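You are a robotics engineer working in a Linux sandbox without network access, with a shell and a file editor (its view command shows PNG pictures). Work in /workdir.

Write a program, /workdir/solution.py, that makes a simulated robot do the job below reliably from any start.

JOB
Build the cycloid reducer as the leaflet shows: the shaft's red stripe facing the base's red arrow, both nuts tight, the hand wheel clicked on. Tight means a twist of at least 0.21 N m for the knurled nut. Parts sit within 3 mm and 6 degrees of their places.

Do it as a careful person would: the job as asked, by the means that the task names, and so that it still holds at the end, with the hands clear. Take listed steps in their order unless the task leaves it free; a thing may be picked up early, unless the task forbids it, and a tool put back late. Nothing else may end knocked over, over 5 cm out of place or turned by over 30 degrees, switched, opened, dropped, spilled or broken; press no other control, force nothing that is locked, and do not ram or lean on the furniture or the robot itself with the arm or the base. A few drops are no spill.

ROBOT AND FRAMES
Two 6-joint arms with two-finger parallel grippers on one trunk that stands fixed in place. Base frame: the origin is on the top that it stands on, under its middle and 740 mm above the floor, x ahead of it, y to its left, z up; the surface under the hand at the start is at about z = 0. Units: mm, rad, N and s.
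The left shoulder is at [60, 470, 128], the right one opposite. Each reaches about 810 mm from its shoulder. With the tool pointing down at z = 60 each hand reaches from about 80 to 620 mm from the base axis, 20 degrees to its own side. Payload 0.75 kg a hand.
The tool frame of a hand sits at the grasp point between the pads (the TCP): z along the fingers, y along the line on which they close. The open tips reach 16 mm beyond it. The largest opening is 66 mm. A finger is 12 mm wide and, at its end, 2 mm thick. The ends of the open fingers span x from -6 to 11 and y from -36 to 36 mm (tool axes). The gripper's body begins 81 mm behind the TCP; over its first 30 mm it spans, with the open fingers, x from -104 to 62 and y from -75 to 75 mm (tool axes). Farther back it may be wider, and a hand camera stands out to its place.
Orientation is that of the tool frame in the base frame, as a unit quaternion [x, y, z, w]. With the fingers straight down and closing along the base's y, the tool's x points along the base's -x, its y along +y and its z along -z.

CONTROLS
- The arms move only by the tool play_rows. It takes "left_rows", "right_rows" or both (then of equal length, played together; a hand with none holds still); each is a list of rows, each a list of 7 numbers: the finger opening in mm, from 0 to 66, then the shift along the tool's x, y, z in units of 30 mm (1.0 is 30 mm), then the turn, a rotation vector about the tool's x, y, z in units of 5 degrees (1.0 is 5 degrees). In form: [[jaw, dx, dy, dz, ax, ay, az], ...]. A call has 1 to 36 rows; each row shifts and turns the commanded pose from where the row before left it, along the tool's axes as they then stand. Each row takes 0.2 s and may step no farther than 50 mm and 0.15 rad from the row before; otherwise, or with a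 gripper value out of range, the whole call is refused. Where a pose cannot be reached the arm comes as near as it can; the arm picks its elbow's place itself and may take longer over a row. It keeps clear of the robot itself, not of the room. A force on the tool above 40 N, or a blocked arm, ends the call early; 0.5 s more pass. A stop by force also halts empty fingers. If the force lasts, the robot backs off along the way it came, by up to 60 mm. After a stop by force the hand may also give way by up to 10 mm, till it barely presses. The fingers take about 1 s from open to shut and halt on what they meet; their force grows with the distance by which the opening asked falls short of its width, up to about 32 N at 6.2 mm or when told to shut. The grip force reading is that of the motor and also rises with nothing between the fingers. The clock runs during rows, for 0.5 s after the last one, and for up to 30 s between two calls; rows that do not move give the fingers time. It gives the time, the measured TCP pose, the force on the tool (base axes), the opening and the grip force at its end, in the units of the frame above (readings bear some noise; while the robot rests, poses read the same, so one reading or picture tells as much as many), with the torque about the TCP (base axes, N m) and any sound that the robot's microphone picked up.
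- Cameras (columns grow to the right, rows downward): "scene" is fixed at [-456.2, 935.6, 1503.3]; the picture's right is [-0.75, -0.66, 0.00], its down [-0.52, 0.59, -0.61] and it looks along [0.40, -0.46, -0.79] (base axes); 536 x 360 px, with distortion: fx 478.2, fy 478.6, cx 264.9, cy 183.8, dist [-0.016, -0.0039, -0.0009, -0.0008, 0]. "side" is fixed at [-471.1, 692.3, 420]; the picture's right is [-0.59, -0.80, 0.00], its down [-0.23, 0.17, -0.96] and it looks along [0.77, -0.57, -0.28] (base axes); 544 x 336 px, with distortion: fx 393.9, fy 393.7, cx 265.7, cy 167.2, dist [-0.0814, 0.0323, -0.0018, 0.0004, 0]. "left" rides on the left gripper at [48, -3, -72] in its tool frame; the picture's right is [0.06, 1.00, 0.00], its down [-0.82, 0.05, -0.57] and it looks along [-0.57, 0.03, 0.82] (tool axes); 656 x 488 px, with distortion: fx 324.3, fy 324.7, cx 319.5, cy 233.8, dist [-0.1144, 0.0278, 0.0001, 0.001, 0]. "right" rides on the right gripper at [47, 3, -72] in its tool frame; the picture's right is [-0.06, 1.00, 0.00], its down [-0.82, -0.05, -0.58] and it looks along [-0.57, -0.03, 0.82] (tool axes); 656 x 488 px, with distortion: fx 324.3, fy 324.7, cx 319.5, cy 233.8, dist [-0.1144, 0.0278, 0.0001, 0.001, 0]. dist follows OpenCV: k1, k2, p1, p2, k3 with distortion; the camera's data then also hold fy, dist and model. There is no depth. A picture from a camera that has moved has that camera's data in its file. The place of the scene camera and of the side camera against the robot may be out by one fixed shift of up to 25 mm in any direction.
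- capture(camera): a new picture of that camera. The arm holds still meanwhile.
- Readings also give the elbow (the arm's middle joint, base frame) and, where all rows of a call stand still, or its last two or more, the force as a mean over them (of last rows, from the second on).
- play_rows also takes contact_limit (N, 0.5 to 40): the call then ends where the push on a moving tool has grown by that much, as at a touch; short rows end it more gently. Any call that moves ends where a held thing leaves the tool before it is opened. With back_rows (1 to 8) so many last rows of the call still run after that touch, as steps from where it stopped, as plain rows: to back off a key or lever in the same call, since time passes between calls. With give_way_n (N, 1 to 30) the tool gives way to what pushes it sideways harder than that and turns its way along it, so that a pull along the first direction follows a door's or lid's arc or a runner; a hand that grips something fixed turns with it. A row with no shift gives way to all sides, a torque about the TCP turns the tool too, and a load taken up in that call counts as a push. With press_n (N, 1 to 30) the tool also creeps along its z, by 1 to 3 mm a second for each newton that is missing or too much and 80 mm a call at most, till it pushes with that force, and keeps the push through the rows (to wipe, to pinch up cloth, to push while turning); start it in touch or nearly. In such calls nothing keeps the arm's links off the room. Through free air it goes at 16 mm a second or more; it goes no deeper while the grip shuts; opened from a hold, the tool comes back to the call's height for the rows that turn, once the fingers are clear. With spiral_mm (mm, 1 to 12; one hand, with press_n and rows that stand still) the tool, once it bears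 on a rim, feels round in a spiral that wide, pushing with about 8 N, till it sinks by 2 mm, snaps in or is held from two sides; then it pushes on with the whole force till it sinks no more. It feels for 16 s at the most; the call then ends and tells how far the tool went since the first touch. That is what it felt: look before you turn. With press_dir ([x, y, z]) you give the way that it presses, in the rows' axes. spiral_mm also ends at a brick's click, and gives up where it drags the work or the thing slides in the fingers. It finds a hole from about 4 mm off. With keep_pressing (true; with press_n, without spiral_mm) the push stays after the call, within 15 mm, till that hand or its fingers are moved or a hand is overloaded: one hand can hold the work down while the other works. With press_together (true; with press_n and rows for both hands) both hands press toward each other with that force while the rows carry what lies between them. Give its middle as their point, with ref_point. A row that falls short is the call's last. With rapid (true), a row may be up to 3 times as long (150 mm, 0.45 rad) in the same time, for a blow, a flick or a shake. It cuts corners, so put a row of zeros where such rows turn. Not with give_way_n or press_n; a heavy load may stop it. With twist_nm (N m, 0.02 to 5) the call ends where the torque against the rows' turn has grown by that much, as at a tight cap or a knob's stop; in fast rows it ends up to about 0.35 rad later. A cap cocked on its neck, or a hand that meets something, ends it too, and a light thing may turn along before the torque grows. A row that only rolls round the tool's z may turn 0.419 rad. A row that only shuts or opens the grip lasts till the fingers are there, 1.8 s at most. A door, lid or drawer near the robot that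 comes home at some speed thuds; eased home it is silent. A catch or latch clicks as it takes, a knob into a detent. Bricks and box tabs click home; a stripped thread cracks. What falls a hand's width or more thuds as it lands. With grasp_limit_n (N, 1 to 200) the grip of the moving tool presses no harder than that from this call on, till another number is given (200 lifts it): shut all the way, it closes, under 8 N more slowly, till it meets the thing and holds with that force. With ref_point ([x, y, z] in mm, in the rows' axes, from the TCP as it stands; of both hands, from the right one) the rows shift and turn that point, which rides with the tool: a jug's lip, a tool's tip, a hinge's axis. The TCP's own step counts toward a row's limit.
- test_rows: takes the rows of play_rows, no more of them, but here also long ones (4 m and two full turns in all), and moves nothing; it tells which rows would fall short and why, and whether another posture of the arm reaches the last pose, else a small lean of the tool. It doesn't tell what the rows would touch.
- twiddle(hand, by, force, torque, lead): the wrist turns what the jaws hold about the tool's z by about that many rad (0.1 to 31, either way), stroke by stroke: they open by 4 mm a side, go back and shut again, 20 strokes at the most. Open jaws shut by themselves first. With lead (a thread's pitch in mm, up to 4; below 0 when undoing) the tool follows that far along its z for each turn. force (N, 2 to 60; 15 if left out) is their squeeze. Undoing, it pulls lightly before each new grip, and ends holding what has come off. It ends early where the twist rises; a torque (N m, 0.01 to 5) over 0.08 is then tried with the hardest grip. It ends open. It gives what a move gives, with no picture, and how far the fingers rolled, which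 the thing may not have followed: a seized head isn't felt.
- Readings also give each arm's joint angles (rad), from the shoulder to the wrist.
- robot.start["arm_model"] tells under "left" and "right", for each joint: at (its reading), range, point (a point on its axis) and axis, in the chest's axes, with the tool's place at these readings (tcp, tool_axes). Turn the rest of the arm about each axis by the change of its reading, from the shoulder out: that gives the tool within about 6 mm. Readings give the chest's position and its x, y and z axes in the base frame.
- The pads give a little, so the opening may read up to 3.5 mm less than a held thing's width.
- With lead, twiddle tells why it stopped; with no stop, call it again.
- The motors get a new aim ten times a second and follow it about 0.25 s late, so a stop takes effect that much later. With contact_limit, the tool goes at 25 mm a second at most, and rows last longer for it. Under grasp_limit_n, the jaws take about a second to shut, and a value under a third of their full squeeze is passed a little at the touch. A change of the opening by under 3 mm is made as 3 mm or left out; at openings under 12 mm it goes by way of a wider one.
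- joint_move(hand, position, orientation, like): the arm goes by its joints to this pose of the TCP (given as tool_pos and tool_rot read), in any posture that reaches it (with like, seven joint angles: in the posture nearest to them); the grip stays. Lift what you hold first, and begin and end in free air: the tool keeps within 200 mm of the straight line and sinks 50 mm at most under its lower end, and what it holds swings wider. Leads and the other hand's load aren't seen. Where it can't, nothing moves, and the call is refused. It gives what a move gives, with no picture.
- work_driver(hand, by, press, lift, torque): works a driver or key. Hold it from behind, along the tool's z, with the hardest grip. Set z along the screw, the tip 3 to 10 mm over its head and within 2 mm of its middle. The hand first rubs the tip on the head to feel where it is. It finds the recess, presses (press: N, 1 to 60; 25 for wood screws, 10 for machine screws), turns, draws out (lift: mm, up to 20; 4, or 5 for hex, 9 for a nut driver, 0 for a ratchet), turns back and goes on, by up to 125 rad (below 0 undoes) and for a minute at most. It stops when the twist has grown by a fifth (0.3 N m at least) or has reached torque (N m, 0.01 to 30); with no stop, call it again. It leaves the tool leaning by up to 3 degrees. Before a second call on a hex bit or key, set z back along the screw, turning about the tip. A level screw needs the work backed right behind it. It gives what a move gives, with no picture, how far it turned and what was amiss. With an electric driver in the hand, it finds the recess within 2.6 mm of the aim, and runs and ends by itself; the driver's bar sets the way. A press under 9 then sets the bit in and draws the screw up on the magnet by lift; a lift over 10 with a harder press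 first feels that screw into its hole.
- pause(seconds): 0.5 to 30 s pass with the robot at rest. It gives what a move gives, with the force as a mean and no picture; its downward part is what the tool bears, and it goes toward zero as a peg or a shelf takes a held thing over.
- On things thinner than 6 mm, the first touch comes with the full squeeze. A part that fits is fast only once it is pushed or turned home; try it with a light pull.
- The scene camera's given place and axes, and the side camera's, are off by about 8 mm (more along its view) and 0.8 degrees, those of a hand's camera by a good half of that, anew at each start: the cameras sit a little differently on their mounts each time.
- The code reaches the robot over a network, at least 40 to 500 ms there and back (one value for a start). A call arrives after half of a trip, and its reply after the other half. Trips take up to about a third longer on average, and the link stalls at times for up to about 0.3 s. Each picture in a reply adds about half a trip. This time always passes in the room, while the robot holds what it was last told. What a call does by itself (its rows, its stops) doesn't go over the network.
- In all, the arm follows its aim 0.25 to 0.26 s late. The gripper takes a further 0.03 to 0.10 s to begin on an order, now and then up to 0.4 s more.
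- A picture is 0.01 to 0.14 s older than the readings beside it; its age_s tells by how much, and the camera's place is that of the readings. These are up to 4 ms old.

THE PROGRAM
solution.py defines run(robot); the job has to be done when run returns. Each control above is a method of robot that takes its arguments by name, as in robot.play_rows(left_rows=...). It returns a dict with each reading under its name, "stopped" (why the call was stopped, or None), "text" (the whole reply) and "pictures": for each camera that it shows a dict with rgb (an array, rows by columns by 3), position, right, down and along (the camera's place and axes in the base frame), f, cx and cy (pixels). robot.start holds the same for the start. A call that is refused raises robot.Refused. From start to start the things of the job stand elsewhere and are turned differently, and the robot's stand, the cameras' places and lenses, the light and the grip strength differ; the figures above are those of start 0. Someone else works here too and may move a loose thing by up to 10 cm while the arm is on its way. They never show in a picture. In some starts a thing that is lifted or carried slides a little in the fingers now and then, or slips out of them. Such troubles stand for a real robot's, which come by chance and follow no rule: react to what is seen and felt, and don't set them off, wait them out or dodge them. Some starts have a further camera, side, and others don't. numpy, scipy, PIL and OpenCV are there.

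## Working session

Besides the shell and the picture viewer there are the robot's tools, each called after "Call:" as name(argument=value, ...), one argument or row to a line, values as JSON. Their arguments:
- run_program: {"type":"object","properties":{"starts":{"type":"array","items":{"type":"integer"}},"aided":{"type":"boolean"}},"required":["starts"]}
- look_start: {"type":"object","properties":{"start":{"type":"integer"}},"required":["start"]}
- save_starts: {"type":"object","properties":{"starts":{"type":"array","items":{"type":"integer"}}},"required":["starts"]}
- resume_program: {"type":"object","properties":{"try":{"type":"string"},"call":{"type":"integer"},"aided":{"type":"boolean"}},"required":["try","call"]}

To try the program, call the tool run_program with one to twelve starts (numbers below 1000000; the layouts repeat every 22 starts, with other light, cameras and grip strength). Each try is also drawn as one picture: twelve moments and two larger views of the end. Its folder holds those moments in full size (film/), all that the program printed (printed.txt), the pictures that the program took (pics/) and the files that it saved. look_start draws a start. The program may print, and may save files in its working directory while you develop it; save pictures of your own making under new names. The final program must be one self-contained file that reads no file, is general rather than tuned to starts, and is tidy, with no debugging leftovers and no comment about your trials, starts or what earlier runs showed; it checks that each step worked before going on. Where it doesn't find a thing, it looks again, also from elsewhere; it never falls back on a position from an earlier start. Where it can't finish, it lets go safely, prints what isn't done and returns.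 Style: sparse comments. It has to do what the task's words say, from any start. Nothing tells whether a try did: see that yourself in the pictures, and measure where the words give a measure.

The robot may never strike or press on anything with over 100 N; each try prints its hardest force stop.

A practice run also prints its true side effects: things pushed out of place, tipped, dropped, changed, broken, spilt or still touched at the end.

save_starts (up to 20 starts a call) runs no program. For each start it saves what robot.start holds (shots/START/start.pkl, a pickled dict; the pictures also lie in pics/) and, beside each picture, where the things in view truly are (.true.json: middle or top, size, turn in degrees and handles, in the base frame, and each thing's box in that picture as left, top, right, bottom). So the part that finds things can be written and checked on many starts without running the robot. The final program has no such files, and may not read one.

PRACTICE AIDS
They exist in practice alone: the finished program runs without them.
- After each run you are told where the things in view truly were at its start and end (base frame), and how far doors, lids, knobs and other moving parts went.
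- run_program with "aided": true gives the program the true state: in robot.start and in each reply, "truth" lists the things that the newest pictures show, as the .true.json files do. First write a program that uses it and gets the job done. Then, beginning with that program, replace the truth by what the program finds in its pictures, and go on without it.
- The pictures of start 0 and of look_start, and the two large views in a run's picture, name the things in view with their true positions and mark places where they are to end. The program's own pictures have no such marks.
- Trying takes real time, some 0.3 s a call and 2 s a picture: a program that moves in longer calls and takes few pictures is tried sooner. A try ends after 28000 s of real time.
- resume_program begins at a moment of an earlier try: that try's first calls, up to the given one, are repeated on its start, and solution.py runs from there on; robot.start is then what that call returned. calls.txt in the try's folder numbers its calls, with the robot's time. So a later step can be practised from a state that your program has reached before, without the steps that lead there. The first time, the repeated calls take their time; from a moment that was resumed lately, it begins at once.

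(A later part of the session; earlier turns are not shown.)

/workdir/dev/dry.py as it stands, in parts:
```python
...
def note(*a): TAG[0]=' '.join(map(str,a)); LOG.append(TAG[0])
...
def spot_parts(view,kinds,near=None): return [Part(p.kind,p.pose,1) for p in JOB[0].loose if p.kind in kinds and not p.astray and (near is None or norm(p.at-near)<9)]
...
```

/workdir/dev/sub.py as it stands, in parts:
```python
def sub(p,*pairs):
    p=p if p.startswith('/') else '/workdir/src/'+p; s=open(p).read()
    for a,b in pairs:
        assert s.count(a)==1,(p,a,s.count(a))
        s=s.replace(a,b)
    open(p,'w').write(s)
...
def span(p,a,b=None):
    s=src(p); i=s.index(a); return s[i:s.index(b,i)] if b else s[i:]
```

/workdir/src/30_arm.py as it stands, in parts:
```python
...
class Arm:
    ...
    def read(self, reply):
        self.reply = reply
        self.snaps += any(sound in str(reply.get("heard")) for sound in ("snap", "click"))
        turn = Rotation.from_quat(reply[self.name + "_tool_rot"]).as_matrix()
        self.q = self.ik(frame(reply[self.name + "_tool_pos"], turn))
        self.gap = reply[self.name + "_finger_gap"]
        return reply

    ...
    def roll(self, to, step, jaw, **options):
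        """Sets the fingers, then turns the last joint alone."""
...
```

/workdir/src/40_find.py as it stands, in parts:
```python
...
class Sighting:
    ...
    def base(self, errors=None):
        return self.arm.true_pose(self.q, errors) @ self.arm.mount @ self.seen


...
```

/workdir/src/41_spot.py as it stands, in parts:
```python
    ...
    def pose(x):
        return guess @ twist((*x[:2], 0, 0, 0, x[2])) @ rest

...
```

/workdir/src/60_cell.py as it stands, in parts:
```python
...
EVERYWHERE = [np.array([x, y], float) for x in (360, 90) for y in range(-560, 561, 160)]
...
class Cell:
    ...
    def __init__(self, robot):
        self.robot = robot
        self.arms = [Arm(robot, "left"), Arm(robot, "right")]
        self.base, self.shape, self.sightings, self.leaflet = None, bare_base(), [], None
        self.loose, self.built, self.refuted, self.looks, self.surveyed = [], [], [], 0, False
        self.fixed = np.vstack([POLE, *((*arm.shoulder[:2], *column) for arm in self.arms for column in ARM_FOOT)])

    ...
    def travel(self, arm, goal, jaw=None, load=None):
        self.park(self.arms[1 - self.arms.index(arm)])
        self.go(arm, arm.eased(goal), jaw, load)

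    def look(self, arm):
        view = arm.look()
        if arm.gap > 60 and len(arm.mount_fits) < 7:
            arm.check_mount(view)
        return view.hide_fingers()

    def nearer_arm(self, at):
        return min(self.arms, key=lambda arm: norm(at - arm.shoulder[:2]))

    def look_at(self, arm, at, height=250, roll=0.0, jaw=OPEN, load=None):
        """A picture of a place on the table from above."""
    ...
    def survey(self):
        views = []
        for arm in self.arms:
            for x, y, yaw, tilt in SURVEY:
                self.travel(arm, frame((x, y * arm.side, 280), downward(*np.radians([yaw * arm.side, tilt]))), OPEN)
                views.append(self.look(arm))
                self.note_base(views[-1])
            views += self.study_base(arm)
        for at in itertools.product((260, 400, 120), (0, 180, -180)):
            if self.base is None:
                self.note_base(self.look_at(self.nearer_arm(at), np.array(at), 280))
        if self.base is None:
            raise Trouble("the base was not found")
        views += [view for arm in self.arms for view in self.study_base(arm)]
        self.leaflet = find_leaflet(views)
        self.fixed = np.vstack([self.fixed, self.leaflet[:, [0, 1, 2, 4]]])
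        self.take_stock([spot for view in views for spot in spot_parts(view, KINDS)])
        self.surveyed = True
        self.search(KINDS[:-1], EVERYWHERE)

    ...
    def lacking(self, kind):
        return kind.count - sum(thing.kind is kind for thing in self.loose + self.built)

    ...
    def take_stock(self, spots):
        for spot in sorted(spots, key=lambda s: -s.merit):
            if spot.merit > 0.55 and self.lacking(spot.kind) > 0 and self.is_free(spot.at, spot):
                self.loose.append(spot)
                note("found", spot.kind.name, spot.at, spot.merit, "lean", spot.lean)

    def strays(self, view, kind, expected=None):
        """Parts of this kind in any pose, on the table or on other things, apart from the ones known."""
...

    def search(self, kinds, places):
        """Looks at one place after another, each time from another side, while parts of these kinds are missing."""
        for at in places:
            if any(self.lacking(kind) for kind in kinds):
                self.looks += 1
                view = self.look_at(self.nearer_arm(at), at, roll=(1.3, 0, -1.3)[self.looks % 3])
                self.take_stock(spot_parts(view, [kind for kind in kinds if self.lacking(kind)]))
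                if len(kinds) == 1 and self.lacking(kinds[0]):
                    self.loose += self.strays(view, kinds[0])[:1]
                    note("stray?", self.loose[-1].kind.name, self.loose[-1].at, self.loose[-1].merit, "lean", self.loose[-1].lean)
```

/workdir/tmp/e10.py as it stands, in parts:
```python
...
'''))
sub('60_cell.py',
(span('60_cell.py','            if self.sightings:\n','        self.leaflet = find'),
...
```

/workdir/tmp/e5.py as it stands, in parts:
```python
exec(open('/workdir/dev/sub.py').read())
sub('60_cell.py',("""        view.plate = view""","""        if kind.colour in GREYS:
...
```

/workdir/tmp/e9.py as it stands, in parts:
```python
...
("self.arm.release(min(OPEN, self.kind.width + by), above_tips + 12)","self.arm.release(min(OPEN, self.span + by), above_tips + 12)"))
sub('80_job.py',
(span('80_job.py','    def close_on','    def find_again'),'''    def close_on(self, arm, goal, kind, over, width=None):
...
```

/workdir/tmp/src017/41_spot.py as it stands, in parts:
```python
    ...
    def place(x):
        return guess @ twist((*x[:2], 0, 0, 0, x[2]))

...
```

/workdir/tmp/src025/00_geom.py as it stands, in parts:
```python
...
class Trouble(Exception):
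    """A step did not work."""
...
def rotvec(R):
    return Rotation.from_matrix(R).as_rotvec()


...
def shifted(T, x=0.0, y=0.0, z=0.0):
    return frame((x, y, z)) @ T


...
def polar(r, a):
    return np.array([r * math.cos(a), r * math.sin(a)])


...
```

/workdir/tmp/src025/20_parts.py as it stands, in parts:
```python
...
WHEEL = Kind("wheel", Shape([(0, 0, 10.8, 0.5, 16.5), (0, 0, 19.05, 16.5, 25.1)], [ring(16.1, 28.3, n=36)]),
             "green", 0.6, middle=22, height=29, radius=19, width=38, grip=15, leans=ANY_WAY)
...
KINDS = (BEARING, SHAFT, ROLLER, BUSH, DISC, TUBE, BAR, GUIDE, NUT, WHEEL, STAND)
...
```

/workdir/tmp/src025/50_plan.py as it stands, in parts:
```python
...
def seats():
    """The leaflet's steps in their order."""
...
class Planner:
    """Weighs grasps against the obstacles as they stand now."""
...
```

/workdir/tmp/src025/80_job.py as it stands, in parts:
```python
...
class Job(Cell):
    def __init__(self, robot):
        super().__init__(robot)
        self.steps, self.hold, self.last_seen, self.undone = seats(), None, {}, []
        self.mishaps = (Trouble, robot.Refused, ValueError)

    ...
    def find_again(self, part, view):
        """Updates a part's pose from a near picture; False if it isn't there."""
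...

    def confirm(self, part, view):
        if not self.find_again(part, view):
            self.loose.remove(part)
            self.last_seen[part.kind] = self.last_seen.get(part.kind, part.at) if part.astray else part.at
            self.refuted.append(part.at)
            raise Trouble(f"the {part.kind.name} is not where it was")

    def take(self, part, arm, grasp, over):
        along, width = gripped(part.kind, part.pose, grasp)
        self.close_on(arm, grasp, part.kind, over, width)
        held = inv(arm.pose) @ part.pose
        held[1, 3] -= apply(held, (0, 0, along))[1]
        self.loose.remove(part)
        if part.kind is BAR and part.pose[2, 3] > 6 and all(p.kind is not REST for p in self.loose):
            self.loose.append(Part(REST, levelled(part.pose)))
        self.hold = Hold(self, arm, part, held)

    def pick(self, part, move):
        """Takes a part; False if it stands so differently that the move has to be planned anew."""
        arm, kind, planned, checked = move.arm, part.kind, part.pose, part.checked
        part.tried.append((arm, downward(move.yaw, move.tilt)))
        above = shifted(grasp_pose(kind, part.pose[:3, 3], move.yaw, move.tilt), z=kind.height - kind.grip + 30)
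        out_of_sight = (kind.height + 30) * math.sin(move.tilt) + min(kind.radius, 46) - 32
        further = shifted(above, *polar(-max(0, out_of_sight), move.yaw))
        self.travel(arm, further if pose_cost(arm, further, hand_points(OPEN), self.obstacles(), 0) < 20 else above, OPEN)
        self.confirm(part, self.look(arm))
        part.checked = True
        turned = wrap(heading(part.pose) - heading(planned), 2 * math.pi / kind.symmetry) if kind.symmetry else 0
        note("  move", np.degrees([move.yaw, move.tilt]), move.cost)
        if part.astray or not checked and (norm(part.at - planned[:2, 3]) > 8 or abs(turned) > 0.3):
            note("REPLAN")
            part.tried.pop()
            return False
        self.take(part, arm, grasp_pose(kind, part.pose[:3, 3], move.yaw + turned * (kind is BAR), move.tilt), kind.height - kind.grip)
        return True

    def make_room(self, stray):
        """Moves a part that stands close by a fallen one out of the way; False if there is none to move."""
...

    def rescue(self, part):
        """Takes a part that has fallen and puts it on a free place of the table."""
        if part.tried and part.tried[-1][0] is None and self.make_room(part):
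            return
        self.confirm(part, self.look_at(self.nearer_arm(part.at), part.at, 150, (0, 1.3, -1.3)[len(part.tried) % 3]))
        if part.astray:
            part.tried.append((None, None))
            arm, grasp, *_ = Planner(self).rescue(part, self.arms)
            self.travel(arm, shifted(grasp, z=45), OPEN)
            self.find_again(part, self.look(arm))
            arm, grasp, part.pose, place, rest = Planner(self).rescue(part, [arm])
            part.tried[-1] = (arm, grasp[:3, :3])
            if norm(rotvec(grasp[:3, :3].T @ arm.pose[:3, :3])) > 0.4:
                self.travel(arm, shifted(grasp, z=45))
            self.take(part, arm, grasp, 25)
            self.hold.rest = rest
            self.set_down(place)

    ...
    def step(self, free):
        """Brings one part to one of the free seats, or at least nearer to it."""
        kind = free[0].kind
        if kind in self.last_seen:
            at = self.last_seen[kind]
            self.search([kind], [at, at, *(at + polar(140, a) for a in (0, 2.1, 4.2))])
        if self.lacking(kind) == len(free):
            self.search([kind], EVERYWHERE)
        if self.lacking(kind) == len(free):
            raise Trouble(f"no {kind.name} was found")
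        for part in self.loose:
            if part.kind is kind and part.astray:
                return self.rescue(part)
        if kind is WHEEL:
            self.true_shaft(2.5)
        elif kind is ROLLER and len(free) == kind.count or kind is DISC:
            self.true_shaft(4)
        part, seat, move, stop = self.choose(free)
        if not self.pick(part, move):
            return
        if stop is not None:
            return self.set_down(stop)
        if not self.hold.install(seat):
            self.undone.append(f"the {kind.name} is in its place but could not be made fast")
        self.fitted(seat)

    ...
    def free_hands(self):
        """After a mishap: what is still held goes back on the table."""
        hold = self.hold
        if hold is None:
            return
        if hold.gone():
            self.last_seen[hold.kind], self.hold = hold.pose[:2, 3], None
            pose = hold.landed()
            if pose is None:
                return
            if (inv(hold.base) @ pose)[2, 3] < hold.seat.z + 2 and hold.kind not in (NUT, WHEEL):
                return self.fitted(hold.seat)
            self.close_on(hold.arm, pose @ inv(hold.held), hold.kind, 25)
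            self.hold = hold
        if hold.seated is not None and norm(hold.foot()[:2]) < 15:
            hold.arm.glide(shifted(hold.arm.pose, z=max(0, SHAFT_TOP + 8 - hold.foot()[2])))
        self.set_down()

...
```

```bash
cd /workdir && rm -rf tmp/src026 && cp -r src tmp/src026 && cat > tmp/ed.py <<'EOF'
exec(open('/workdir/dev/sub.py').read())
sub('60_cell.py',
('''        self.loose, self.built, self.refuted, self.looks, self.surveyed = [], [], [], 0, False
''','''        self.loose, self.built, self.surveyed = [], [], False
        self.last_seen, self.unsearched, self.refuted, self.looks = {}, {}, [], 0
'''),
('self.search(KINDS[:-1], EVERYWHERE)','self.search(KINDS[:-1], list(EVERYWHERE))'),
(span('60_cell.py','    def search(self, kinds, places):'),'''    def search(self, kinds, places):
        """Works off a list of places, looking at each from another side, while parts of these kinds are missing."""
        while places and any(self.lacking(kind) for kind in kinds):
            at, self.looks = places.pop(0), self.looks + 1
            view = self.look_at(self.nearer_arm(at), at, roll=(1.3, 0, -1.3)[self.looks % 3])
            self.take_stock(spot_parts(view, [kind for kind in kinds if self.lacking(kind)]))
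            if len(kinds) == 1 and self.lacking(kinds[0]):
                self.loose += self.strays(view, kinds[0])[:1]
                note("stray?", self.loose[-1].kind.name, self.loose[-1].at, self.loose[-1].merit, "lean", self.loose[-1].lean)

    def lose(self, kind, at):
        """Starts the search for a part afresh, outward from this place."""
        around = [at + polar(140, a) for a in (0, 2.1, 4.2)]
        self.last_seen[kind] = at
        self.unsearched[kind] = [at, at, *around, *sorted(EVERYWHERE, key=lambda place: norm(place - at))]

    def seek(self, kind):
        """The loose parts of this kind, after a search for any that are missing."""
        def known():
            return [part for part in self.loose if part.kind is kind]

        if not known() and not self.unsearched.get(kind):
            self.refuted.clear()
            self.lose(kind, self.last_seen.get(kind, self.base[:2, 3]))
        self.search([kind], self.unsearched.get(kind))
        if not known():
            raise Trouble(f"no {kind.name} was found")
        return known()
'''))
sub('80_job.py',
('self.steps, self.hold, self.last_seen, self.undone = seats(), None, {}, []','self.steps, self.hold, self.undone = seats(), None, []'),
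(span('80_job.py','    def confirm(self, part, view):','    def take('),'''    def confirm(self, part, views):
        if not any(self.find_again(part, view) for view in views):
            self.loose.remove(part)
            self.refuted.append(part.at)
            if part.tried:
                self.lose(part.kind, part.at)
            raise Trouble(f"the {part.kind.name} is not where it was")

'''),
('self.confirm(part, self.look(arm))','self.confirm(part, [self.look(arm)])'),
(span('80_job.py','    def rescue(self, part):','            if norm(rotvec(grasp'),'''    def plan_rescue(self, part, arms):
        part.tried.append((None, None))
        arm, grasp, *rest = Planner(self).rescue(part, arms)
        part.tried[-1] = (arm, grasp[:3, :3])
        return arm, grasp, *rest

    def rescue(self, part):
        """Takes a part that has fallen and puts it on a free place of the table."""
        if part.tried and part.tried[-1][0] is None and self.make_room(part):
            return
        rolls = np.roll((0, 1.3, -1.3), -len(part.tried))
        self.confirm(part, (self.look_at(self.nearer_arm(part.at), part.at, 150, roll) for roll in rolls))
        if part.astray:
            arm, grasp, *_ = self.plan_rescue(part, self.arms)
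            self.travel(arm, shifted(grasp, z=45), OPEN)
            self.find_again(part, self.look(arm))
            part.tried.pop()
            arm, grasp, part.pose, place, rest = self.plan_rescue(part, [arm])
'''),
(span('80_job.py','        if kind in self.last_seen:','        if kind is WHEEL:'),'''        for part in self.seek(kind):
            if part.astray:
                return self.rescue(part)
'''),
('''            self.last_seen[hold.kind], self.hold = hold.pose[:2, 3], None
''','''            self.lose(hold.kind, hold.pose[:2, 3])
            self.hold = None
'''))
EOF
python tmp/ed.py && grep -n "last_seen\|unsearched\|refuted" -r src dev tmp/drops.py | grep -v Binary; cat dev/dry.py; cat src/20_parts.py | sed -n 60,137p
```

```text
src/80_job.py:41:            self.refuted.append(part.at)
src/60_cell.py:20:        self.last_seen, self.unsearched, self.refuted, self.looks = {}, {}, [], 0
src/60_cell.py:187:            doubted = expected is None and sum(norm(at - place) < 20 for place in self.refuted) > 1
src/60_cell.py:214:        self.last_seen[kind] = at
src/60_cell.py:215:        self.unsearched[kind] = [at, at, *around, *sorted(EVERYWHERE, key=lambda place: norm(place - at))]
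src/60_cell.py:222:        if not known() and not self.unsearched.get(kind):
src/60_cell.py:223:            self.refuted.clear()
src/60_cell.py:224:            self.lose(kind, self.last_seen.get(kind, self.base[:2, 3]))
src/60_cell.py:225:        self.search([kind], self.unsearched.get(kind))
"""offline dry run: exact kinematics, stubbed vision"""
import sys,json,os
exec(open('/workdir/dev/core.py').read())
NAMES={'ball bearing':BEARING,'cam shaft':SHAFT,'brass roller':ROLLER,'cam bush':BUSH,'lobed disc':DISC,'spacer tube':TUBE,'bridge bar':BAR,'flanged guide':GUIDE}
class Fake:
    class Refused(Exception): pass
    def __init__(s,start):
        s.start=start; s.t=0; s.n=0; s.pics=0; s.width=0; s.bad=[]; s.nut={}; s.tq=0
    def attach(s,arms):
        s.A={a.name:a for a in arms}; s.q={a.name:a.q.copy() for a in arms}; s.cmd={a.name:a.fk(a.q) for a in arms}; s.gap={a.name:66. for a in arms}
    def reply(s,text=''):
        s.n+=1; r=dict(stopped=None,text=text)
        for h,a in s.A.items():
            T=a.fk(s.q[h]); r.update({h+'_tool_pos':T[:3,3].tolist(),h+'_tool_rot':Rotation.from_matrix(T[:3,:3]).as_quat().tolist(),h+'_finger_gap':s.gap[h],h+'_force':[0,0,0],h+'_grip_force':20,h+'_wrist_torque':[0,0,s.tq]})
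        return r
    def to(s,h,T):
        a=s.A[h]; aim=a.ik(T); lag=a.lag(aim)-a.drag
        if norm(a.fk(aim)[:3,3]-T[:3,3])>2 or abs(aim[5])>3.05 or abs(aim[5]-s.q[h][5])>1 or aim[4]>2.199 or abs(aim[3])>3.05 or aim[2]>3.1: s.bad.append((s.n,h,aim.round(2))); return False
        s.cmd[h]=T; s.q[h]=np.clip(s.q[h],aim+lag[0],aim+lag[1]); return True
    def play_rows(s,left_rows=None,right_rows=None,**kw):
        h='left' if left_rows else 'right'; rows=left_rows or right_rows; assert 0<len(rows)<=36; s.t+=0.75
        for r in rows:
            assert 0<=r[0]<=66 and norm(r[1:4])*30<=50 and np.radians(norm(r[4:])*5)<=(0.15 if any(r[1:6]) else 0.419),r
            s.t+=0.2; s.gap[h]=max(r[0],s.width-0.9) if r[0]==0 else r[0]
            H=JOB[0].hold
            if H and H.kind is NUT and H.seated is not None and r[0]==0 and not any(r[1:6]) and r[6]>0 and H.foot()[2]<83:
                s.nut[H]=s.nut.get(H,80)-r[6]*5/360*1.25
                if s.nut[H]<72:
                    s.nut[H]=72; s.tq=0.36
                    if 'twist_nm' in kw: x=s.reply(); x['stopped']='twist'; s.cmd[h]=s.A[h].fk(s.q[h]); return x
            elif r[0]>0: s.tq=0
            if not s.to(h,s.cmd[h]@twist(np.r_[np.array(r[1:4])*30,np.array(r[4:])*5])): return s.reply('out of reach')
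            X=apply(s.A[h].fk(s.q[h]),hand_points(s.gap[h])); c=clearance(X,JOB[0].obstacles())
            if c<-2.5 and JOB[0].base is not None and JOB[0].loose: s.bad.append((s.n,'hit',round(c,1),s.cmd[h][:3,3].round(),TAG[0]))
        r=s.reply(); r['heard']='snap' if kw.get('press_n')==30 and (JOB[0].hold.arm.jaw==0) and (np.random.rand()<.5) else None; return r
    def joint_move(s,hand,position,orientation): s.t+=1; s.to(hand,frame(position,Rotation.from_quat(orientation).as_matrix())); return s.reply()
    def twiddle(s,hand,**kw): s.t+=30; s.gap[hand]=36; r=s.reply('tight'); r['stopped']='tight'; return r
    def pause(s,seconds): s.t+=seconds; return s.reply()
    def capture(s,camera):
        s.n+=1; s.pics+=1; a=s.A[camera]; T=a.fk(s.q[camera])@a.listed_mount; p=dict(s.start['pictures'][camera]); p.update(position=T[:3,3],right=T[:3,0],down=T[:3,1],along=T[:3,2]); return dict(pictures={camera:p})
JOB=[None]; TAG=['']; LOG=[]
def note(*a): TAG[0]=' '.join(map(str,a)); LOG.append(TAG[0])
def dump_job(j): pass
def _init(self,arm,picture): self.arm=arm; self.gap=arm.gap; self.q=arm.q; self.lens=arm.lens
View.__init__=_init; View.hide_fingers=lambda s:s; View.hide=lambda s,*a:None; Arm.check_mount=lambda s,v:None
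View.fit=lambda s,shape,guess,*a,**k:Fit(guess,np.zeros(6),0.9,100,np.eye(6)); 
def _search(s,shape,guess,*a,**k):
    if shape is SHAFT_END and ERR: return Fit(guess@frame(R=rz(ERR.pop())),np.zeros(6),0.9,100)
    return Fit(guess,np.zeros(6),0.9,100,np.eye(6))
View.search=_search; ERR=[]
def spot_parts(view,kinds,near=None): return [Part(p.kind,p.pose,1) for p in JOB[0].loose if p.kind in kinds and not p.astray and (near is None or norm(p.at-near)<9)]
Cell.strays=lambda s,view,kind,near=None: [Part(p.kind,p.pose,1) for p in JOB[0].loose if p.kind is kind and p.astray and (near is None or norm(p.at-near.at)<9)]
_sp=Hold.sight_part
def sight_part(s,view):
    _sp(s,view); z=s.cell.robot.nut.get(s)
    if z: s.held=inv(s.arm.pose)@shifted(s.pose,z=z-s.foot()[2])
Hold.sight_part=sight_part
_close=Job.close_on
def close_on(self,arm,goal,kind,*a,**k): self.robot.width=a[1] if len(a)>1 else kind.width; return _close(self,arm,goal,kind,*a,**k)
Job.close_on=close_on
def layout(n):
    if os.path.exists(f'/workdir/tmp/surv/layout{n}.p'): return pickle.load(open(f'/workdir/tmp/surv/layout{n}.p','rb'))
    T=max((json.load(open(f))['things'] for f in glob.glob(f'/workdir/shots/{n}/pics/*.true.json')),key=len); parts=[]
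    for t in T:
        P=frame((*t['centre'][:2],t['foot_top_z'][0]),rz(math.radians(t['yaw'])))
        if t['name']=='reducer base': base=P@frame((0,6,0))
        elif t['name'] in NAMES: parts.append((NAMES[t['name']].name,P))
    return base,parts,np.zeros((0,4))
def dry(n):
    start=pickle.load(open(f'/workdir/shots/{n}/start.pkl','rb')); r=Fake(start); job=JOB[0]=Job(r); r.attach(job.arms); LOG.clear(); ERR[:]=[0.2,0,0,0.2,0,0.2]
    job.surveyed=True; job.base,parts,leaf=layout(n); K={k.name:k for k in KINDS}; job.loose=[Part(K[k],P) for k,P in parts]; job.fixed=np.vstack([job.fixed,leaf])
    for k in KINDS[:-1]:
        while job.lacking(k):
            places,room=job.free_places(Part(k,frame())); job.loose.append(Part(k,frame((*places[(np.minimum(room,50)+np.random.rand(len(room))).argmax()],0))))
    if os.environ.get('FALL'):
        for p in job.loose:
            if p.kind.leans and np.random.rand()<float(os.environ['FALL']):
                for _ in range(20):
                    q=Part(p.kind,frame((*(p.at+np.random.randn(2)*25),0),rz(np.random.rand()*6.28))@p.kind.laid(ry(math.radians(np.random.choice([l for l in p.kind.leans if 89<l<110 or l>170])))))
                    O=job.obstacles(p); C=q.columns()
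                    if (norm(C[:,None,:2]-O[:,:2],axis=2)-O[:,2]-C[:,2:3]).min()>1: p.pose=q.pose; break
    t=time.time()
    try: job.assemble(); job.withdraw(); res='ok'
    except Trouble as e: res=f'FAIL {e}'
    bad={}
    for b in r.bad: bad.setdefault(b[0],b)
    print(n,res,f'calls {r.n} pics {r.pics} sim {r.t:.0f} cpu {time.time()-t:.0f}','relays',sum(l.startswith('  set down') for l in LOG),'tilted',sum(l.startswith('  move') and not re.search(r' -?0\.\] ',l) for l in LOG),'worst',max(float(l.split()[-1]) for l in LOG if l.startswith('  move')),[l[:70] for l in LOG if l.startswith('TROUBLE')],flush=True)
    for b in list(bad.values())[:5]: print('    ',*[str(x)[:60] for x in b])
if __name__=='__main__':
    for n in sys.argv[1:]: np.random.seed(0); dry(int(n))
    if len(sys.argv)==2: open('/workdir/tmp/dry.txt','w').write('\n'.join(LOG))
    def laid(self, R):
        """The pose on the table with these axes and the middle over the origin."""
        T = frame(R=R) @ frame((0, 0, -self.middle))
        return shifted(T, z=-apply(T, self.hull)[:, 2].min())


EITHER_END, ANY_WAY = (30, 60, 90), (30, 60, 90, 120, 150, 179)
BEARING = Kind("bearing", Shape([(0, 0, 15, 1, 17)], [ring(6.15, 17), ring(8.8, 18), ring(12.6, 18, n=32)]),
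               "blue", 0.15, middle=18, height=18, radius=15, width=30, grip=9, leans=EITHER_END)
POINTER = outline([(0, -4.55), (2.95, 3.1), (-2.95, 3.1)], 88, 10)
SHAFT_END = Shape(marks=[POINTER, ring(6, 86.8, n=20)], plain=[(0, 0, 6, 70, 86.8)])
SHAFT_CAM = Shape(marks=[ring(19, 19, n=48), ring(10, 42.4, n=28, bright=1)], plain=[(0, 0, 10, 19, 42.4), (0, 0, 6, 43, 88)])
SHAFT_MARKS = np.array([(0, -18, 19.1), (1.5, -15.5, 19.1), (-1.5, -15.5, 19.1), (0, -16.5, 19.1), (0, 1, 88), (0, -1.5, 88),
                        (0, -6.1, 55), (0, -6.1, 65), (0, -6.1, 75)])
SHAFT = Kind("shaft", Shape([(0, 0, 6, 43.4, 86.8)],
                            [ring(19, 19, CAM, 48), ring(10, 42.4, CAM, 28, 1),
                             outline([(0, -21.2), (4.6, -13.9), (-4.6, -13.9)], 19, 6), POINTER],
                            [(0, 0, 6, 0, 17), (*CAM, 19, 17, 19), (*CAM, 10, 19, 42.4)]),
             "steel", 0.4, middle=21, height=88, radius=19, width=12, grip=62, symmetry=1, leans=(100.6, 103.2, 100.6, 98.2))
ROLLER = Kind("roller", Shape([(0, 0, 7, 1, 17)], [ring(4.25, 17, n=16)]),
              "yellow", 0.5, middle=11, height=18, radius=7, width=14, grip=5, count=8, leans=EITHER_END)
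BUSH = Kind("bush", Shape([(0, 0, 14, 0.5, 23.5)], [ring(10.4, 22.7, n=28)]),
            "white", 0.2, middle=23, height=24, radius=14, width=28, grip=11, leans=EITHER_END)
DISC = Kind("disc", Shape([(0, 0, 19.6, 9.6, 23)], [lobes(9.5), ring(13.6, 24, n=32)], [(0, 0, 40.5, 0.5, 9.5)]),
            "red", 0.7, middle=7, height=24, radius=46, width=39, grip=13, symmetry=7)
TUBE = Kind("tube", Shape([(0, 0, 9, 0.7, 47.3)], [ring(4.35, 47.3, n=16)]),
            "blue", 0.7, middle=27, height=48, radius=9, width=18, grip=33, count=2, leans=EITHER_END)
BAR = Kind("bar", Shape(marks=[outline([(94, 18), (-94, 18), (-94, -18), (94, -18)], 10, 24), ring(9.5, 10, n=32),
                               *(ring(4.5, 10, at, 20) for at in STUDS)],
                        plain=[(x, 0, 18, 0, 10) for x in range(-76, 77, 19)]),
           "grey", 0.7, middle=5, height=10, radius=96, width=36, grip=2.5, symmetry=2, level=12)
GUIDE = Kind("guide", Shape([(0, 0, 9.1, 0.7, 10), (0, 0, 14, 10.3, 21.3)], [ring(6.3, 21.3, n=20)]),
             "yellow", 0.6, middle=16, height=22, radius=14, width=28, grip=13.5, leans=ANY_WAY)
NUT = Kind("nut", Shape([(0, 0, 13.8, 5, 15.7)], [ring(3.95, 16.2, n=16)], [(0, 0, 7.5, 0, 5)]),
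           "dark", 0.5, middle=12, height=17, radius=14, width=28, grip=6, count=2, leans=ANY_WAY)
WHEEL = Kind("wheel", Shape([(0, 0, 10.8, 0.5, 16.5), (0, 0, 19.05, 16.5, 25.1)], [ring(16.1, 28.3, n=36)]),
             "green", 0.6, middle=22, height=29, radius=19, width=38, grip=15, leans=ANY_WAY)
STAND = Kind("stand", Shape(marks=[outline([(30.2, 18.3), (-30.2, 18.3), (-30.2, -18.3), (30.2, -18.3)], 21, 14), ring(6, 21)],
                            plain=[(x, y, 11, 0, 21) for x in (-20, 0, 20) for y in (-8, 8)]),
             "white", 0.6, middle=19, height=22, radius=36, symmetry=2)
REST = Kind("bar's rest", Shape(plain=[(x, 0, 25, 0, 20 if abs(x) == 48 else 12) for x in range(-48, 49, 16)]),
            "white", 0, middle=12, height=20, radius=75, count=0)
KINDS = (BEARING, SHAFT, ROLLER, BUSH, DISC, TUBE, BAR, GUIDE, NUT, WHEEL, STAND)


def columns(solids, T):
    """Posed solids as obstacles: columns on the table with x, y, radius and top."""
    foot, head, slant = apply(T, solids[:, [0, 1, 3]]), apply(T, solids[:, [0, 1, 4]]), norm(T[:2, 2])
    top = np.maximum(foot, head)[:, 2] + slant * solids[:, 2] + 1
    return np.vstack([np.c_[(head + t * (foot - head))[:, :2], solids[:, 2], top] for t in np.linspace(0, 1, 1 + int(4 * slant))])


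class Part:
    """A loose thing on the table."""

    def __init__(self, kind, pose, merit=1.0):
        self.kind, self.pose, self.merit = kind, pose, merit
        self.checked, self.tried = False, []

    @property
    def at(self):
        return apply(self.pose, (0, 0, self.kind.middle))[:2]

    @property
    def lean(self):
        return math.degrees(math.acos(np.clip(self.pose[2, 2], -1, 1)))

    @property
    def astray(self):
        return self.lean > 6 or self.pose[2, 3] > self.kind.level + 5

    def failures(self, arm, axes):
        """The cost of the grasps much like this one that have failed."""
        return sum(30 for other, R in self.tried if other is arm and norm(R - axes) < 0.42)

    def columns(self):
        return columns(self.kind.shape.solids, self.pose)
```

```bash
cd /workdir && export OMP_NUM_THREADS=1 OPENBLAS_NUM_THREADS=1 && (python dev/dry.py 0 3 7 11 > tmp/d0.txt 2>&1 &  FALL=0.4 python dev/dry.py 5 14 > tmp/d1.txt 2>&1; wait); cat tmp/d0.txt tmp/d1.txt | cut -c1-330
```

```text
A nut is tightened to 0.36 N m.
A nut is tightened to 0.36 N m.
0 ok calls 435 pics 105 sim 857 cpu 55 relays 1 tilted 3 worst 10.606021504404193 []
A nut is tightened to 0.36 N m.
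A nut is tightened to 0.36 N m.
3 ok calls 436 pics 105 sim 864 cpu 47 relays 1 tilted 6 worst 21.835243705234344 []
A nut is tightened to 0.36 N m.
A nut is tightened to 0.36 N m.
7 ok calls 442 pics 110 sim 851 cpu 32 relays 3 tilted 6 worst 14.019591623262775 []
A nut is tightened to 0.36 N m.
A nut is tightened to 0.36 N m.
11 ok calls 406 pics 103 sim 800 cpu 38 relays 0 tilted 8 worst 21.28129330463735 []
A nut is tightened to 0.36 N m.
A nut is tightened to 0.36 N m.
5 ok calls 461 pics 114 sim 917 cpu 40 relays 4 tilted 6 worst 12.924848890620694 []
A nut is tightened to 0.36 N m.
A nut is tightened to 0.36 N m.
14 ok calls 466 pics 114 sim 937 cpu 47 relays 4 tilted 5 worst 11.53456671650164 []
```

```bash
cd /workdir && python dev/build.py solution.py && python -c "import ast;ast.parse(open('solution.py').read())" && sed -n 1,420p solution.py
```

```text
unused local edges eye
2030 lines; longest 136 over 130: 6
"""Builds the cycloid reducer with two arms, guided by the hand cameras. Units: mm, N; angles as named."""
import itertools
import math

import cv2
import numpy as np
from scipy import ndimage
from scipy.optimize import least_squares, linear_sum_assignment
from scipy.spatial.transform import Rotation

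norm = np.linalg.norm


class Trouble(Exception):
    """A step did not work."""


# ---------------------------------------------------------------- geometry

def ry(a):
    c, s = math.cos(a), math.sin(a)
    return np.array([[c, 0, s], [0, 1, 0], [-s, 0, c]])


def rz(a):
    c, s = math.cos(a), math.sin(a)
    return np.array([[c, -s, 0], [s, c, 0], [0, 0, 1]])


def rotation(vector):
    return cv2.Rodrigues(np.asarray(vector, float))[0]


def rotvec(R):
    return Rotation.from_matrix(R).as_rotvec()


def frame(p=(0, 0, 0), R=np.eye(3)):
    T = np.eye(4)
    T[:3, :3], T[:3, 3] = R, p
    return T


def inv(T):
    return frame(-T[:3, :3].T @ T[:3, 3], T[:3, :3].T)


def apply(T, X):
    return np.asarray(X, float) @ T[:3, :3].T + T[:3, 3]


def twist(x):
    """The pose for a shift in mm and a rotation vector in degrees."""
    return frame(x[:3], rotation(np.radians(x[3:6])))


def untwist(T):
    return np.r_[T[:3, 3], np.degrees(rotvec(T[:3, :3]))]


def shifted(T, x=0.0, y=0.0, z=0.0):
    return frame((x, y, z)) @ T


def heading(T):
    return math.atan2(T[1, 0], T[0, 0])


def levelled(T, z=0.0):
    return frame((T[0, 3], T[1, 3], z), rz(heading(T)))


def azimuth(v):
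    return math.atan2(v[1], v[0])


def tipped(v, angle):
    """The rotation that swings a downward axis toward the level direction v."""
    return rotation(np.array([v[1], -v[0], 0]) * angle / max(math.hypot(v[0], v[1]), 1e-9))


def wrap(a, period=2 * math.pi):
    return (a + period / 2) % period - period / 2


def polar(r, a):
    return np.array([r * math.cos(a), r * math.sin(a)])


def downward(yaw, tilt=0.0):
    """Tool axes with the fingers down, tipped by `tilt` toward `yaw`; the camera is on the far side from `yaw`."""
    return rz(yaw) @ ry(math.pi - tilt)


def between(A, B, step=30.0, turn=0.11):
    """Poses along the straight way from A (left out) to B."""
    spin = rotvec(A[:3, :3].T @ B[:3, :3])
    way = B[:3, 3] - A[:3, 3]
    n = int(max(norm(way) / step, norm(spin) / turn)) + 1
    return [frame(A[:3, 3] + way * i / n, A[:3, :3] @ rotation(spin * i / n)) for i in range(1, n + 1)]


# ---------------------------------------------------------------- edge models
# An edge row holds a point, its tangent, a point on the inner side, and +1/-1 if that side is the brighter/darker one.
# A solid row is an upright cylinder: x, y, radius, bottom, top.

NO_EDGES = np.zeros((0, 10))


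def ring(r, z, at=(0, 0), n=24, bright=0):
    a = (np.arange(n) + 0.5) * 2 * np.pi / n
    fixed = np.tile([at[0], at[1], z, bright], (n, 1))
    return np.c_[at[0] + r * np.cos(a), at[1] + r * np.sin(a), np.full(n, z), -np.sin(a), np.cos(a), 0 * a, fixed]


def line(a, b, inside, n=10, bright=0):
    a, b = np.array(a, float), np.array(b, float)
    t = (np.arange(n) + 0.5) / n
    return np.c_[a + t[:, None] * (b - a), np.tile(np.r_[(b - a) / norm(b - a), inside, bright], (n, 1))]


def outline(corners, z, n):
    P = np.c_[corners, np.full(len(corners), z)]
    return np.vstack([line(a, b, P.mean(0), n) for a, b in zip(P, np.roll(P, -1, axis=0))])


def flanks(solid, eye):
    x, y, r, z0, z1 = solid
    far = math.hypot(eye[0] - x, eye[1] - y)
    if far < 1.5 * r:
        return NO_EDGES
    toward, half = math.atan2(eye[1] - y, eye[0] - x), math.acos(r / far)
    sides = [polar(r, toward + s * half) + (x, y) for s in (-1, 1)]
    n = int(np.clip((z1 - z0) / 3, 1, 10))
    return np.vstack([line((*p, z0), (*p, z1), (x, y, (z0 + z1) / 2), n) for p in sides])


def unhidden(X, eye, solids):
    """Which points have a free line of sight to the eye."""
    D = eye - X
    rise = np.where(abs(D[:, 2:]) < 1e-6, 1e-6, D[:, 2:])
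    ta, tb = (solids[:, 3] + 0.05 - X[:, 2:]) / rise, (solids[:, 4] - 0.05 - X[:, 2:]) / rise
    t0, t1 = np.clip(np.minimum(ta, tb), 0, 1), np.clip(np.maximum(ta, tb), 0, 1)
    rel = solids[None, :, :2] - X[:, None, :2]
    t = np.clip((rel * D[:, None, :2]).sum(2) / np.maximum((D[:, :2] ** 2).sum(1), 1e-9)[:, None], t0, t1)
    miss = norm(rel - t[:, :, None] * D[:, None, :2], axis=2)
    return ~((t1 > t0) & (miss < solids[:, 2] - 0.3)).any(1)


def carried(E, T):
    return np.c_[apply(T, E[:, :3]), E[:, 3:6] @ T[:3, :3].T, apply(T, E[:, 6:9]), E[:, 9]]


class Shape:
    """A body of upright cylinders. `turned` ones show rims and flanks, `plain` ones only hide what is behind."""

    def __init__(self, turned=(), marks=(), plain=()):
        self.turned = np.array(turned, float).reshape(-1, 5)
        self.plain = np.array(plain, float).reshape(-1, 5)
        self.solids = np.vstack([self.turned, self.plain])
        self.marks = np.vstack([NO_EDGES, *marks])
        rims = [ring(r, z, (x, y), int(16 + 1.2 * r)) for x, y, r, z0, z1 in self.turned for z in (z0, z1)]
        self.fixed = np.vstack([self.marks, *rims])

    def edges(self, eye):
        E = np.vstack([self.fixed, *(flanks(solid, eye) for solid in self.turned)])
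        return E[unhidden(E[:, :3], eye, self.solids)]

    def plus(self, other, T):
        """This shape with another one standing upright at T."""
        def moved(solids):
            foot = apply(T, solids[:, [0, 1, 3]])
            return np.c_[foot[:, :2], solids[:, 2], foot[:, 2], solids[:, 4] + T[2, 3]]
        return type(self)(np.vstack([self.turned, moved(other.turned)]), [self.marks, carried(other.marks, T)],
                          np.vstack([self.plain, moved(other.plain)]))


class Posed:
    """A shape at the pose T in another frame."""

    def __init__(self, shape, T):
        self.shape, self.T = shape, T

    def edges(self, eye):
        return carried(self.shape.edges(apply(inv(self.T), eye)), self.T)


class Fingers:
    """The outline of both fingers in the tool frame."""
    CORNERS = np.array([(12.81, 10.97, -5), (7.77, 0.19, 19.92), (8.33, -0.06, 15.96), (-1.2, -0.1, 15.99),
                        (-19.02, 4.87, -32.97)])

    def __init__(self, gap):
        self.sides = [(self.CORNERS + (0, gap / 2, 0)) * (1, s, 1) for s in (-1, 1)]

    def edges(self, eye):
        lines = []
        for back, front, a, b, inner in self.sides:
            inside = (a + back + inner) / 3
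            lines += [line(0.95 * front + 0.05 * back, back, inside, 30, -1),
                      line(0.85 * a + 0.15 * b, 0.9 * b + 0.1 * a, inside, 10, -1),
                      line(0.97 * b + 0.03 * inner, inner, inside, 30, -1)]
        return np.vstack(lines)


# ---------------------------------------------------------------- pictures

class Lens:
    def __init__(self, picture):
        self.f = np.array([picture["f"], picture.get("fy", picture["f"])])
        self.c = np.array([picture["cx"], picture["cy"]])
        self.dist = np.array(picture.get("dist", np.zeros(5)), float)
        h, w = picture["rgb"].shape[:2]
        K = np.array([[self.f[0], 0, self.c[0]], [0, self.f[1], self.c[1]], [0, 0, 1]])
        pixels = np.dstack(np.meshgrid(np.arange(w), np.arange(h))).reshape(-1, 1, 2).astype(np.float32)
        flat = cv2.undistortPointsIter(pixels, K, self.dist, None, None, (cv2.TERM_CRITERIA_COUNT, 12, 0))
        self.rays = np.dstack([flat.reshape(h, w, 2), np.ones((h, w), np.float32)])

    def project(self, X):
        z = np.maximum(X[:, 2], 1)
        x, y = X[:, 0] / z, X[:, 1] / z
        k1, k2, p1, p2, k3 = self.dist
        r2 = np.minimum(x * x + y * y, 2.5)
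        g = 1 + r2 * (k1 + r2 * (k2 + r2 * k3))
        return np.c_[x * g + 2 * p1 * x * y + p2 * (r2 + 2 * x * x),
                     y * g + p1 * (r2 + 2 * y * y) + 2 * p2 * x * y] * self.f + self.c


def camera_pose(picture):
    u, _, v = np.linalg.svd(np.array([picture["right"], picture["down"], picture["along"]]).T)
    return frame(picture["position"], u @ v)


class Fit:
    """A shape's pose as found in a picture; `score` is the share of its edges that are there."""

    def __init__(self, pose, x, score=0.0, count=0, information=None):
        self.pose, self.x, self.score, self.count, self.information = pose, x, score, count, information


class View:
    """A hand camera's picture. `tool` and `camera` are the best guesses of where they truly were."""

    def __init__(self, arm, picture):
        self.arm, self.lens, self.rgb, self.gap, self.q = arm, arm.lens, picture["rgb"], arm.gap, arm.q
        self.soft = cv2.GaussianBlur(np.sqrt(self.rgb.astype(np.float32) + 4), (0, 0), 0.7)
        self.hidden = np.zeros(self.rgb.shape[:2], np.uint8)
        self.tints, self.plate = None, np.zeros(self.hidden.shape, bool)

    @property
    def tool(self):
        return self.arm.true_pose(self.q)

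    @property
    def camera(self):
        return self.tool @ self.arm.mount

    def pixels(self, X):
        return self.lens.project(apply(inv(self.camera), X))

    def hide_fingers(self):
        for corners in Fingers(self.gap).sides:
            back, front, a, b, inner = apply(inv(self.arm.mount), corners)
            covered = True
            for p, q in ((back, front), (a, b), (b, inner)):
                normal = np.cross(p, q)
                normal *= np.sign(normal @ (back + a + inner)) / norm(normal)
                covered = covered & (self.lens.rays @ normal.astype(np.float32) > -0.011)
            self.hidden[covered] = 1
        return self

    def silhouette(self, solids, T):
        mask = np.zeros_like(self.hidden)
        for x, y, r, z0, z1 in solids:
            X = apply(inv(self.camera) @ T, np.vstack([ring(r, z, (x, y))[:, :3] for z in (z0, z1)]))
            if X[:, 2].min() > 5:
                hull = cv2.convexHull(np.round(np.clip(self.lens.project(X), -2000, 2000) * 8).astype(np.int32))
                cv2.fillConvexPoly(mask, hull, 1, shift=3)
        return mask

    def hide(self, solids, T):
        self.hidden |= cv2.dilate(self.silhouette(solids, T), np.ones((7, 7), np.uint8))

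    def shows(self, uv, margin=3):
        h, w = self.hidden.shape
        i = np.clip(np.round(uv), 0, (w - 1, h - 1)).astype(int)
        inside = (uv > margin).all(1) & (uv < (w - 1 - margin, h - 1 - margin)).all(1)
        return inside & (self.hidden[i[:, 1], i[:, 0]] == 0)

    def match(self, E, T, reach):
        """For each model edge in sight: the picture's edge near it, the normal and a weight."""
        X = apply(T, E[:, :3])
        uv = self.lens.project(X)
        ok = self.shows(uv) & (X[:, 2] > 20)
        E, uv = E[ok], uv[ok]
        if len(E) < 8:
            return None
        along = self.lens.project(apply(T, E[:, :3] + 0.2 * E[:, 3:6])) - uv
        along /= np.maximum(norm(along, axis=1), 1e-9)[:, None]
        out = np.c_[along[:, 1], -along[:, 0]]
        out *= np.where(((uv - self.lens.project(apply(T, E[:, 6:9]))) * out).sum(1) < 0, -1, 1)[:, None]
        steps = np.arange(-reach - 1.5, reach + 1.51, 0.5)
        profile = 0
        for k in (-1, 0, 1):
            P = (uv[:, None] + steps[None, :, None] * out[:, None] + k * along[:, None]).astype(np.float32)
            profile = profile + cv2.remap(self.soft, P, None, cv2.INTER_LINEAR, borderMode=cv2.BORDER_REPLICATE) / 3
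        slope, steps = profile[:, 2:] - profile[:, :-2], steps[1:-1]
        light = slope.mean(2)
        colour = norm(slope - light[..., None], axis=2)
        m = np.where(E[:, 9:] == 0, np.sqrt(light ** 2 + 2 * colour ** 2), np.maximum(-light * E[:, 9:], 0))
        peak = (m[:, 1:-1] >= m[:, :-2]) & (m[:, 1:-1] > m[:, 2:])
        merit = np.where(peak, m[:, 1:-1], 0) * np.exp(-0.5 * (steps[1:-1] / (0.7 * reach)) ** 2)
        i, j = np.arange(len(E)), merit.argmax(1) + 1
        a, b, c = m[i, j - 1], m[i, j], m[i, j + 1]
        weight = np.where(merit.max(1) > 0, np.clip((b - 0.08) / 0.3, 0, 1), 0)
        offset = np.where(weight > 0, steps[j] + 0.25 * (a - c) / np.minimum(a - 2 * b + c, -1e-6), 0)
        return E[:, :3], uv + offset[:, None] * out, out, weight

    def fit(self, shape, guess, spread, reaches=(6, 4, 3, 2, 2), start=None):
        """Lays a shape's edges on the picture's. `spread` is how far the guess may be off along and about its axes."""
        spread = np.array(spread, float)
        free = np.flatnonzero(spread)
        prior = 1 / spread[free] ** 2
        x = np.zeros(6) if start is None else np.array(start, float)
        seen_from = inv(self.camera) @ guess
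        for reach in reaches:
            T = seen_from @ twist(x)
            found = self.match(shape.edges(inv(T)[:3, 3]), T, reach)
            if found is None:
                return Fit(guess, x)
            X, uv, out, weight = found
            tries = [x, *(x + 0.01 * np.eye(6)[free])]
            r, *others = [((self.lens.project(apply(seen_from @ twist(y), X)) - uv) * out).sum(1) for y in tries]
            J = (np.array(others) - r).T / 0.01
            step = np.zeros(len(free))
            for i in range(6):
                W = weight / (1 + ((r + J @ step) / max(0.6, 0.5 * reach * 0.8 ** i)) ** 2) ** 2
                step = -np.linalg.solve((J.T * W) @ J + np.diag(prior), (J.T * W) @ r + prior * x[free])
            x[free] += step
        good = (weight > 0.3) & (abs(r + J @ step) < 0.8)
        return Fit(guess @ twist(x), x, good.mean(), len(good), (J.T * W) @ J)

    def search(self, shape, guess, spread, starts, enough, reaches=(10, 7, 4, 3, 2, 2)):
        """The best fit from several starting points."""
        best = Fit(guess, np.zeros(6))
        for start in starts:
            fit = self.fit(shape, guess, spread, reaches, start)
            if fit.score * min(1, fit.count / 40) > best.score * min(1, best.count / 40):
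                best = fit
            if best.score > enough:
                break
        return best


# ---------------------------------------------------------------- the kit
# The base's frame: the origin lies on the table under the bearing seat, x runs along the studs, the arrow is at -y.

PINS = [polar(50, k * math.pi / 4) for k in range(8)]
STUDS = [np.array([-80.0, 0]), np.array([80.0, 0])]
PLATE = [(99.7, 66), (-99.7, 66), (-99.7, -77.8), (99.7, -77.8)]
THROW = 3.0
CAM = (0, -THROW)


class BaseShape(Shape):
    def edges(self, eye):
        sides = []
        for a, b in zip(PLATE, PLATE[1:] + PLATE[:1]):
            faces_eye = (b[0] - a[0]) * (eye[1] - a[1]) < (b[1] - a[1]) * (eye[0] - a[0])
            z = 5.3 if faces_eye else 13.6
            sides.append(line((*a, z), (*b, z), (0, 0, z), 30))
        E = np.vstack(sides)
        return np.vstack([super().edges(eye), E[unhidden(E[:, :3], eye, self.solids)]])


def bare_base():
    marks = [ring(21, 18.8, n=48, bright=1), ring(15.25, 18.8, n=40, bright=-1)]
    marks += [line((0, -57, 13.6), (x, -70, 13.6), (0, -66, 13.6), 8) for x in (-7.1, 7.1)]
    marks += [ring(3.35, 88, at, 14) for at in STUDS]
    plain = [(*at, 4, 13.6, 88) for at in STUDS]
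    for at in PINS:
        marks += [ring(4, 48.2, at, 14, 1), ring(6.15, 32, at, 16, 1)]
        plain += [(*at, 4, 32, 48.2), (*at, 6.15, 13.6, 32)]
    return BaseShape(marks=marks, plain=plain)


def lobes(z, n=112):
    """The disc's cycloid outline, with a valley toward +x."""
    t = (np.arange(n) + 0.5) * 2 * np.pi / n
    path = 50 * np.exp(1j * t) - THROW * np.exp(8j * t)
    along = 50j * np.exp(1j * t) - 8j * THROW * np.exp(8j * t)
    along /= abs(along)
    path += 7.6j * along
    return np.c_[path.real, path.imag, np.full(n, z), along.real, along.imag, 0 * t, np.tile((0, 0, z, 0), (n, 1))]


class Kind:
    """A sort of part, upright with its foot at z = 0.

    `share` of its picture has its colour, around the height `middle`; it waits at the height `level`. The fingers
    close on `width` with their tips at the height `grip`. `symmetry` counts its equal turns, 0 for a round one.
    After a fall it is looked for with its axis leaning by `leans` (degrees), each a quarter roll on from the last.
    """

    def __init__(self, name, shape, colour, share, middle, height, radius, width=0, grip=0, count=1, symmetry=0, level=0,
                 leans=()):
        self.name, self.shape, self.colour, self.share, self.middle = name, shape, colour, share, middle
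        self.height, self.radius, self.width, self.grip = height, radius, width, grip
        self.count, self.symmetry, self.level, self.leans = count, symmetry, level, leans
        self.whole = shape if name in ("bar", "disc") else Shape(shape.solids, [shape.marks])
        self.hull = np.vstack([ring(r, z, (x, y), 12)[:, :3] for x, y, r, *ends in shape.solids for z in ends])

    def laid(self, R):
        """The pose on the table with these axes and the middle over the origin."""
        T = frame(R=R) @ frame((0, 0, -self.middle))
        return shifted(T, z=-apply(T, self.hull)[:, 2].min())


EITHER_END, ANY_WAY = (30, 60, 90), (30, 60, 90, 120, 150, 179)
BEARING = Kind("bearing", Shape([(0, 0, 15, 1, 17)], [ring(6.15, 17), ring(8.8, 18), ring(12.6, 18, n=32)]),
```

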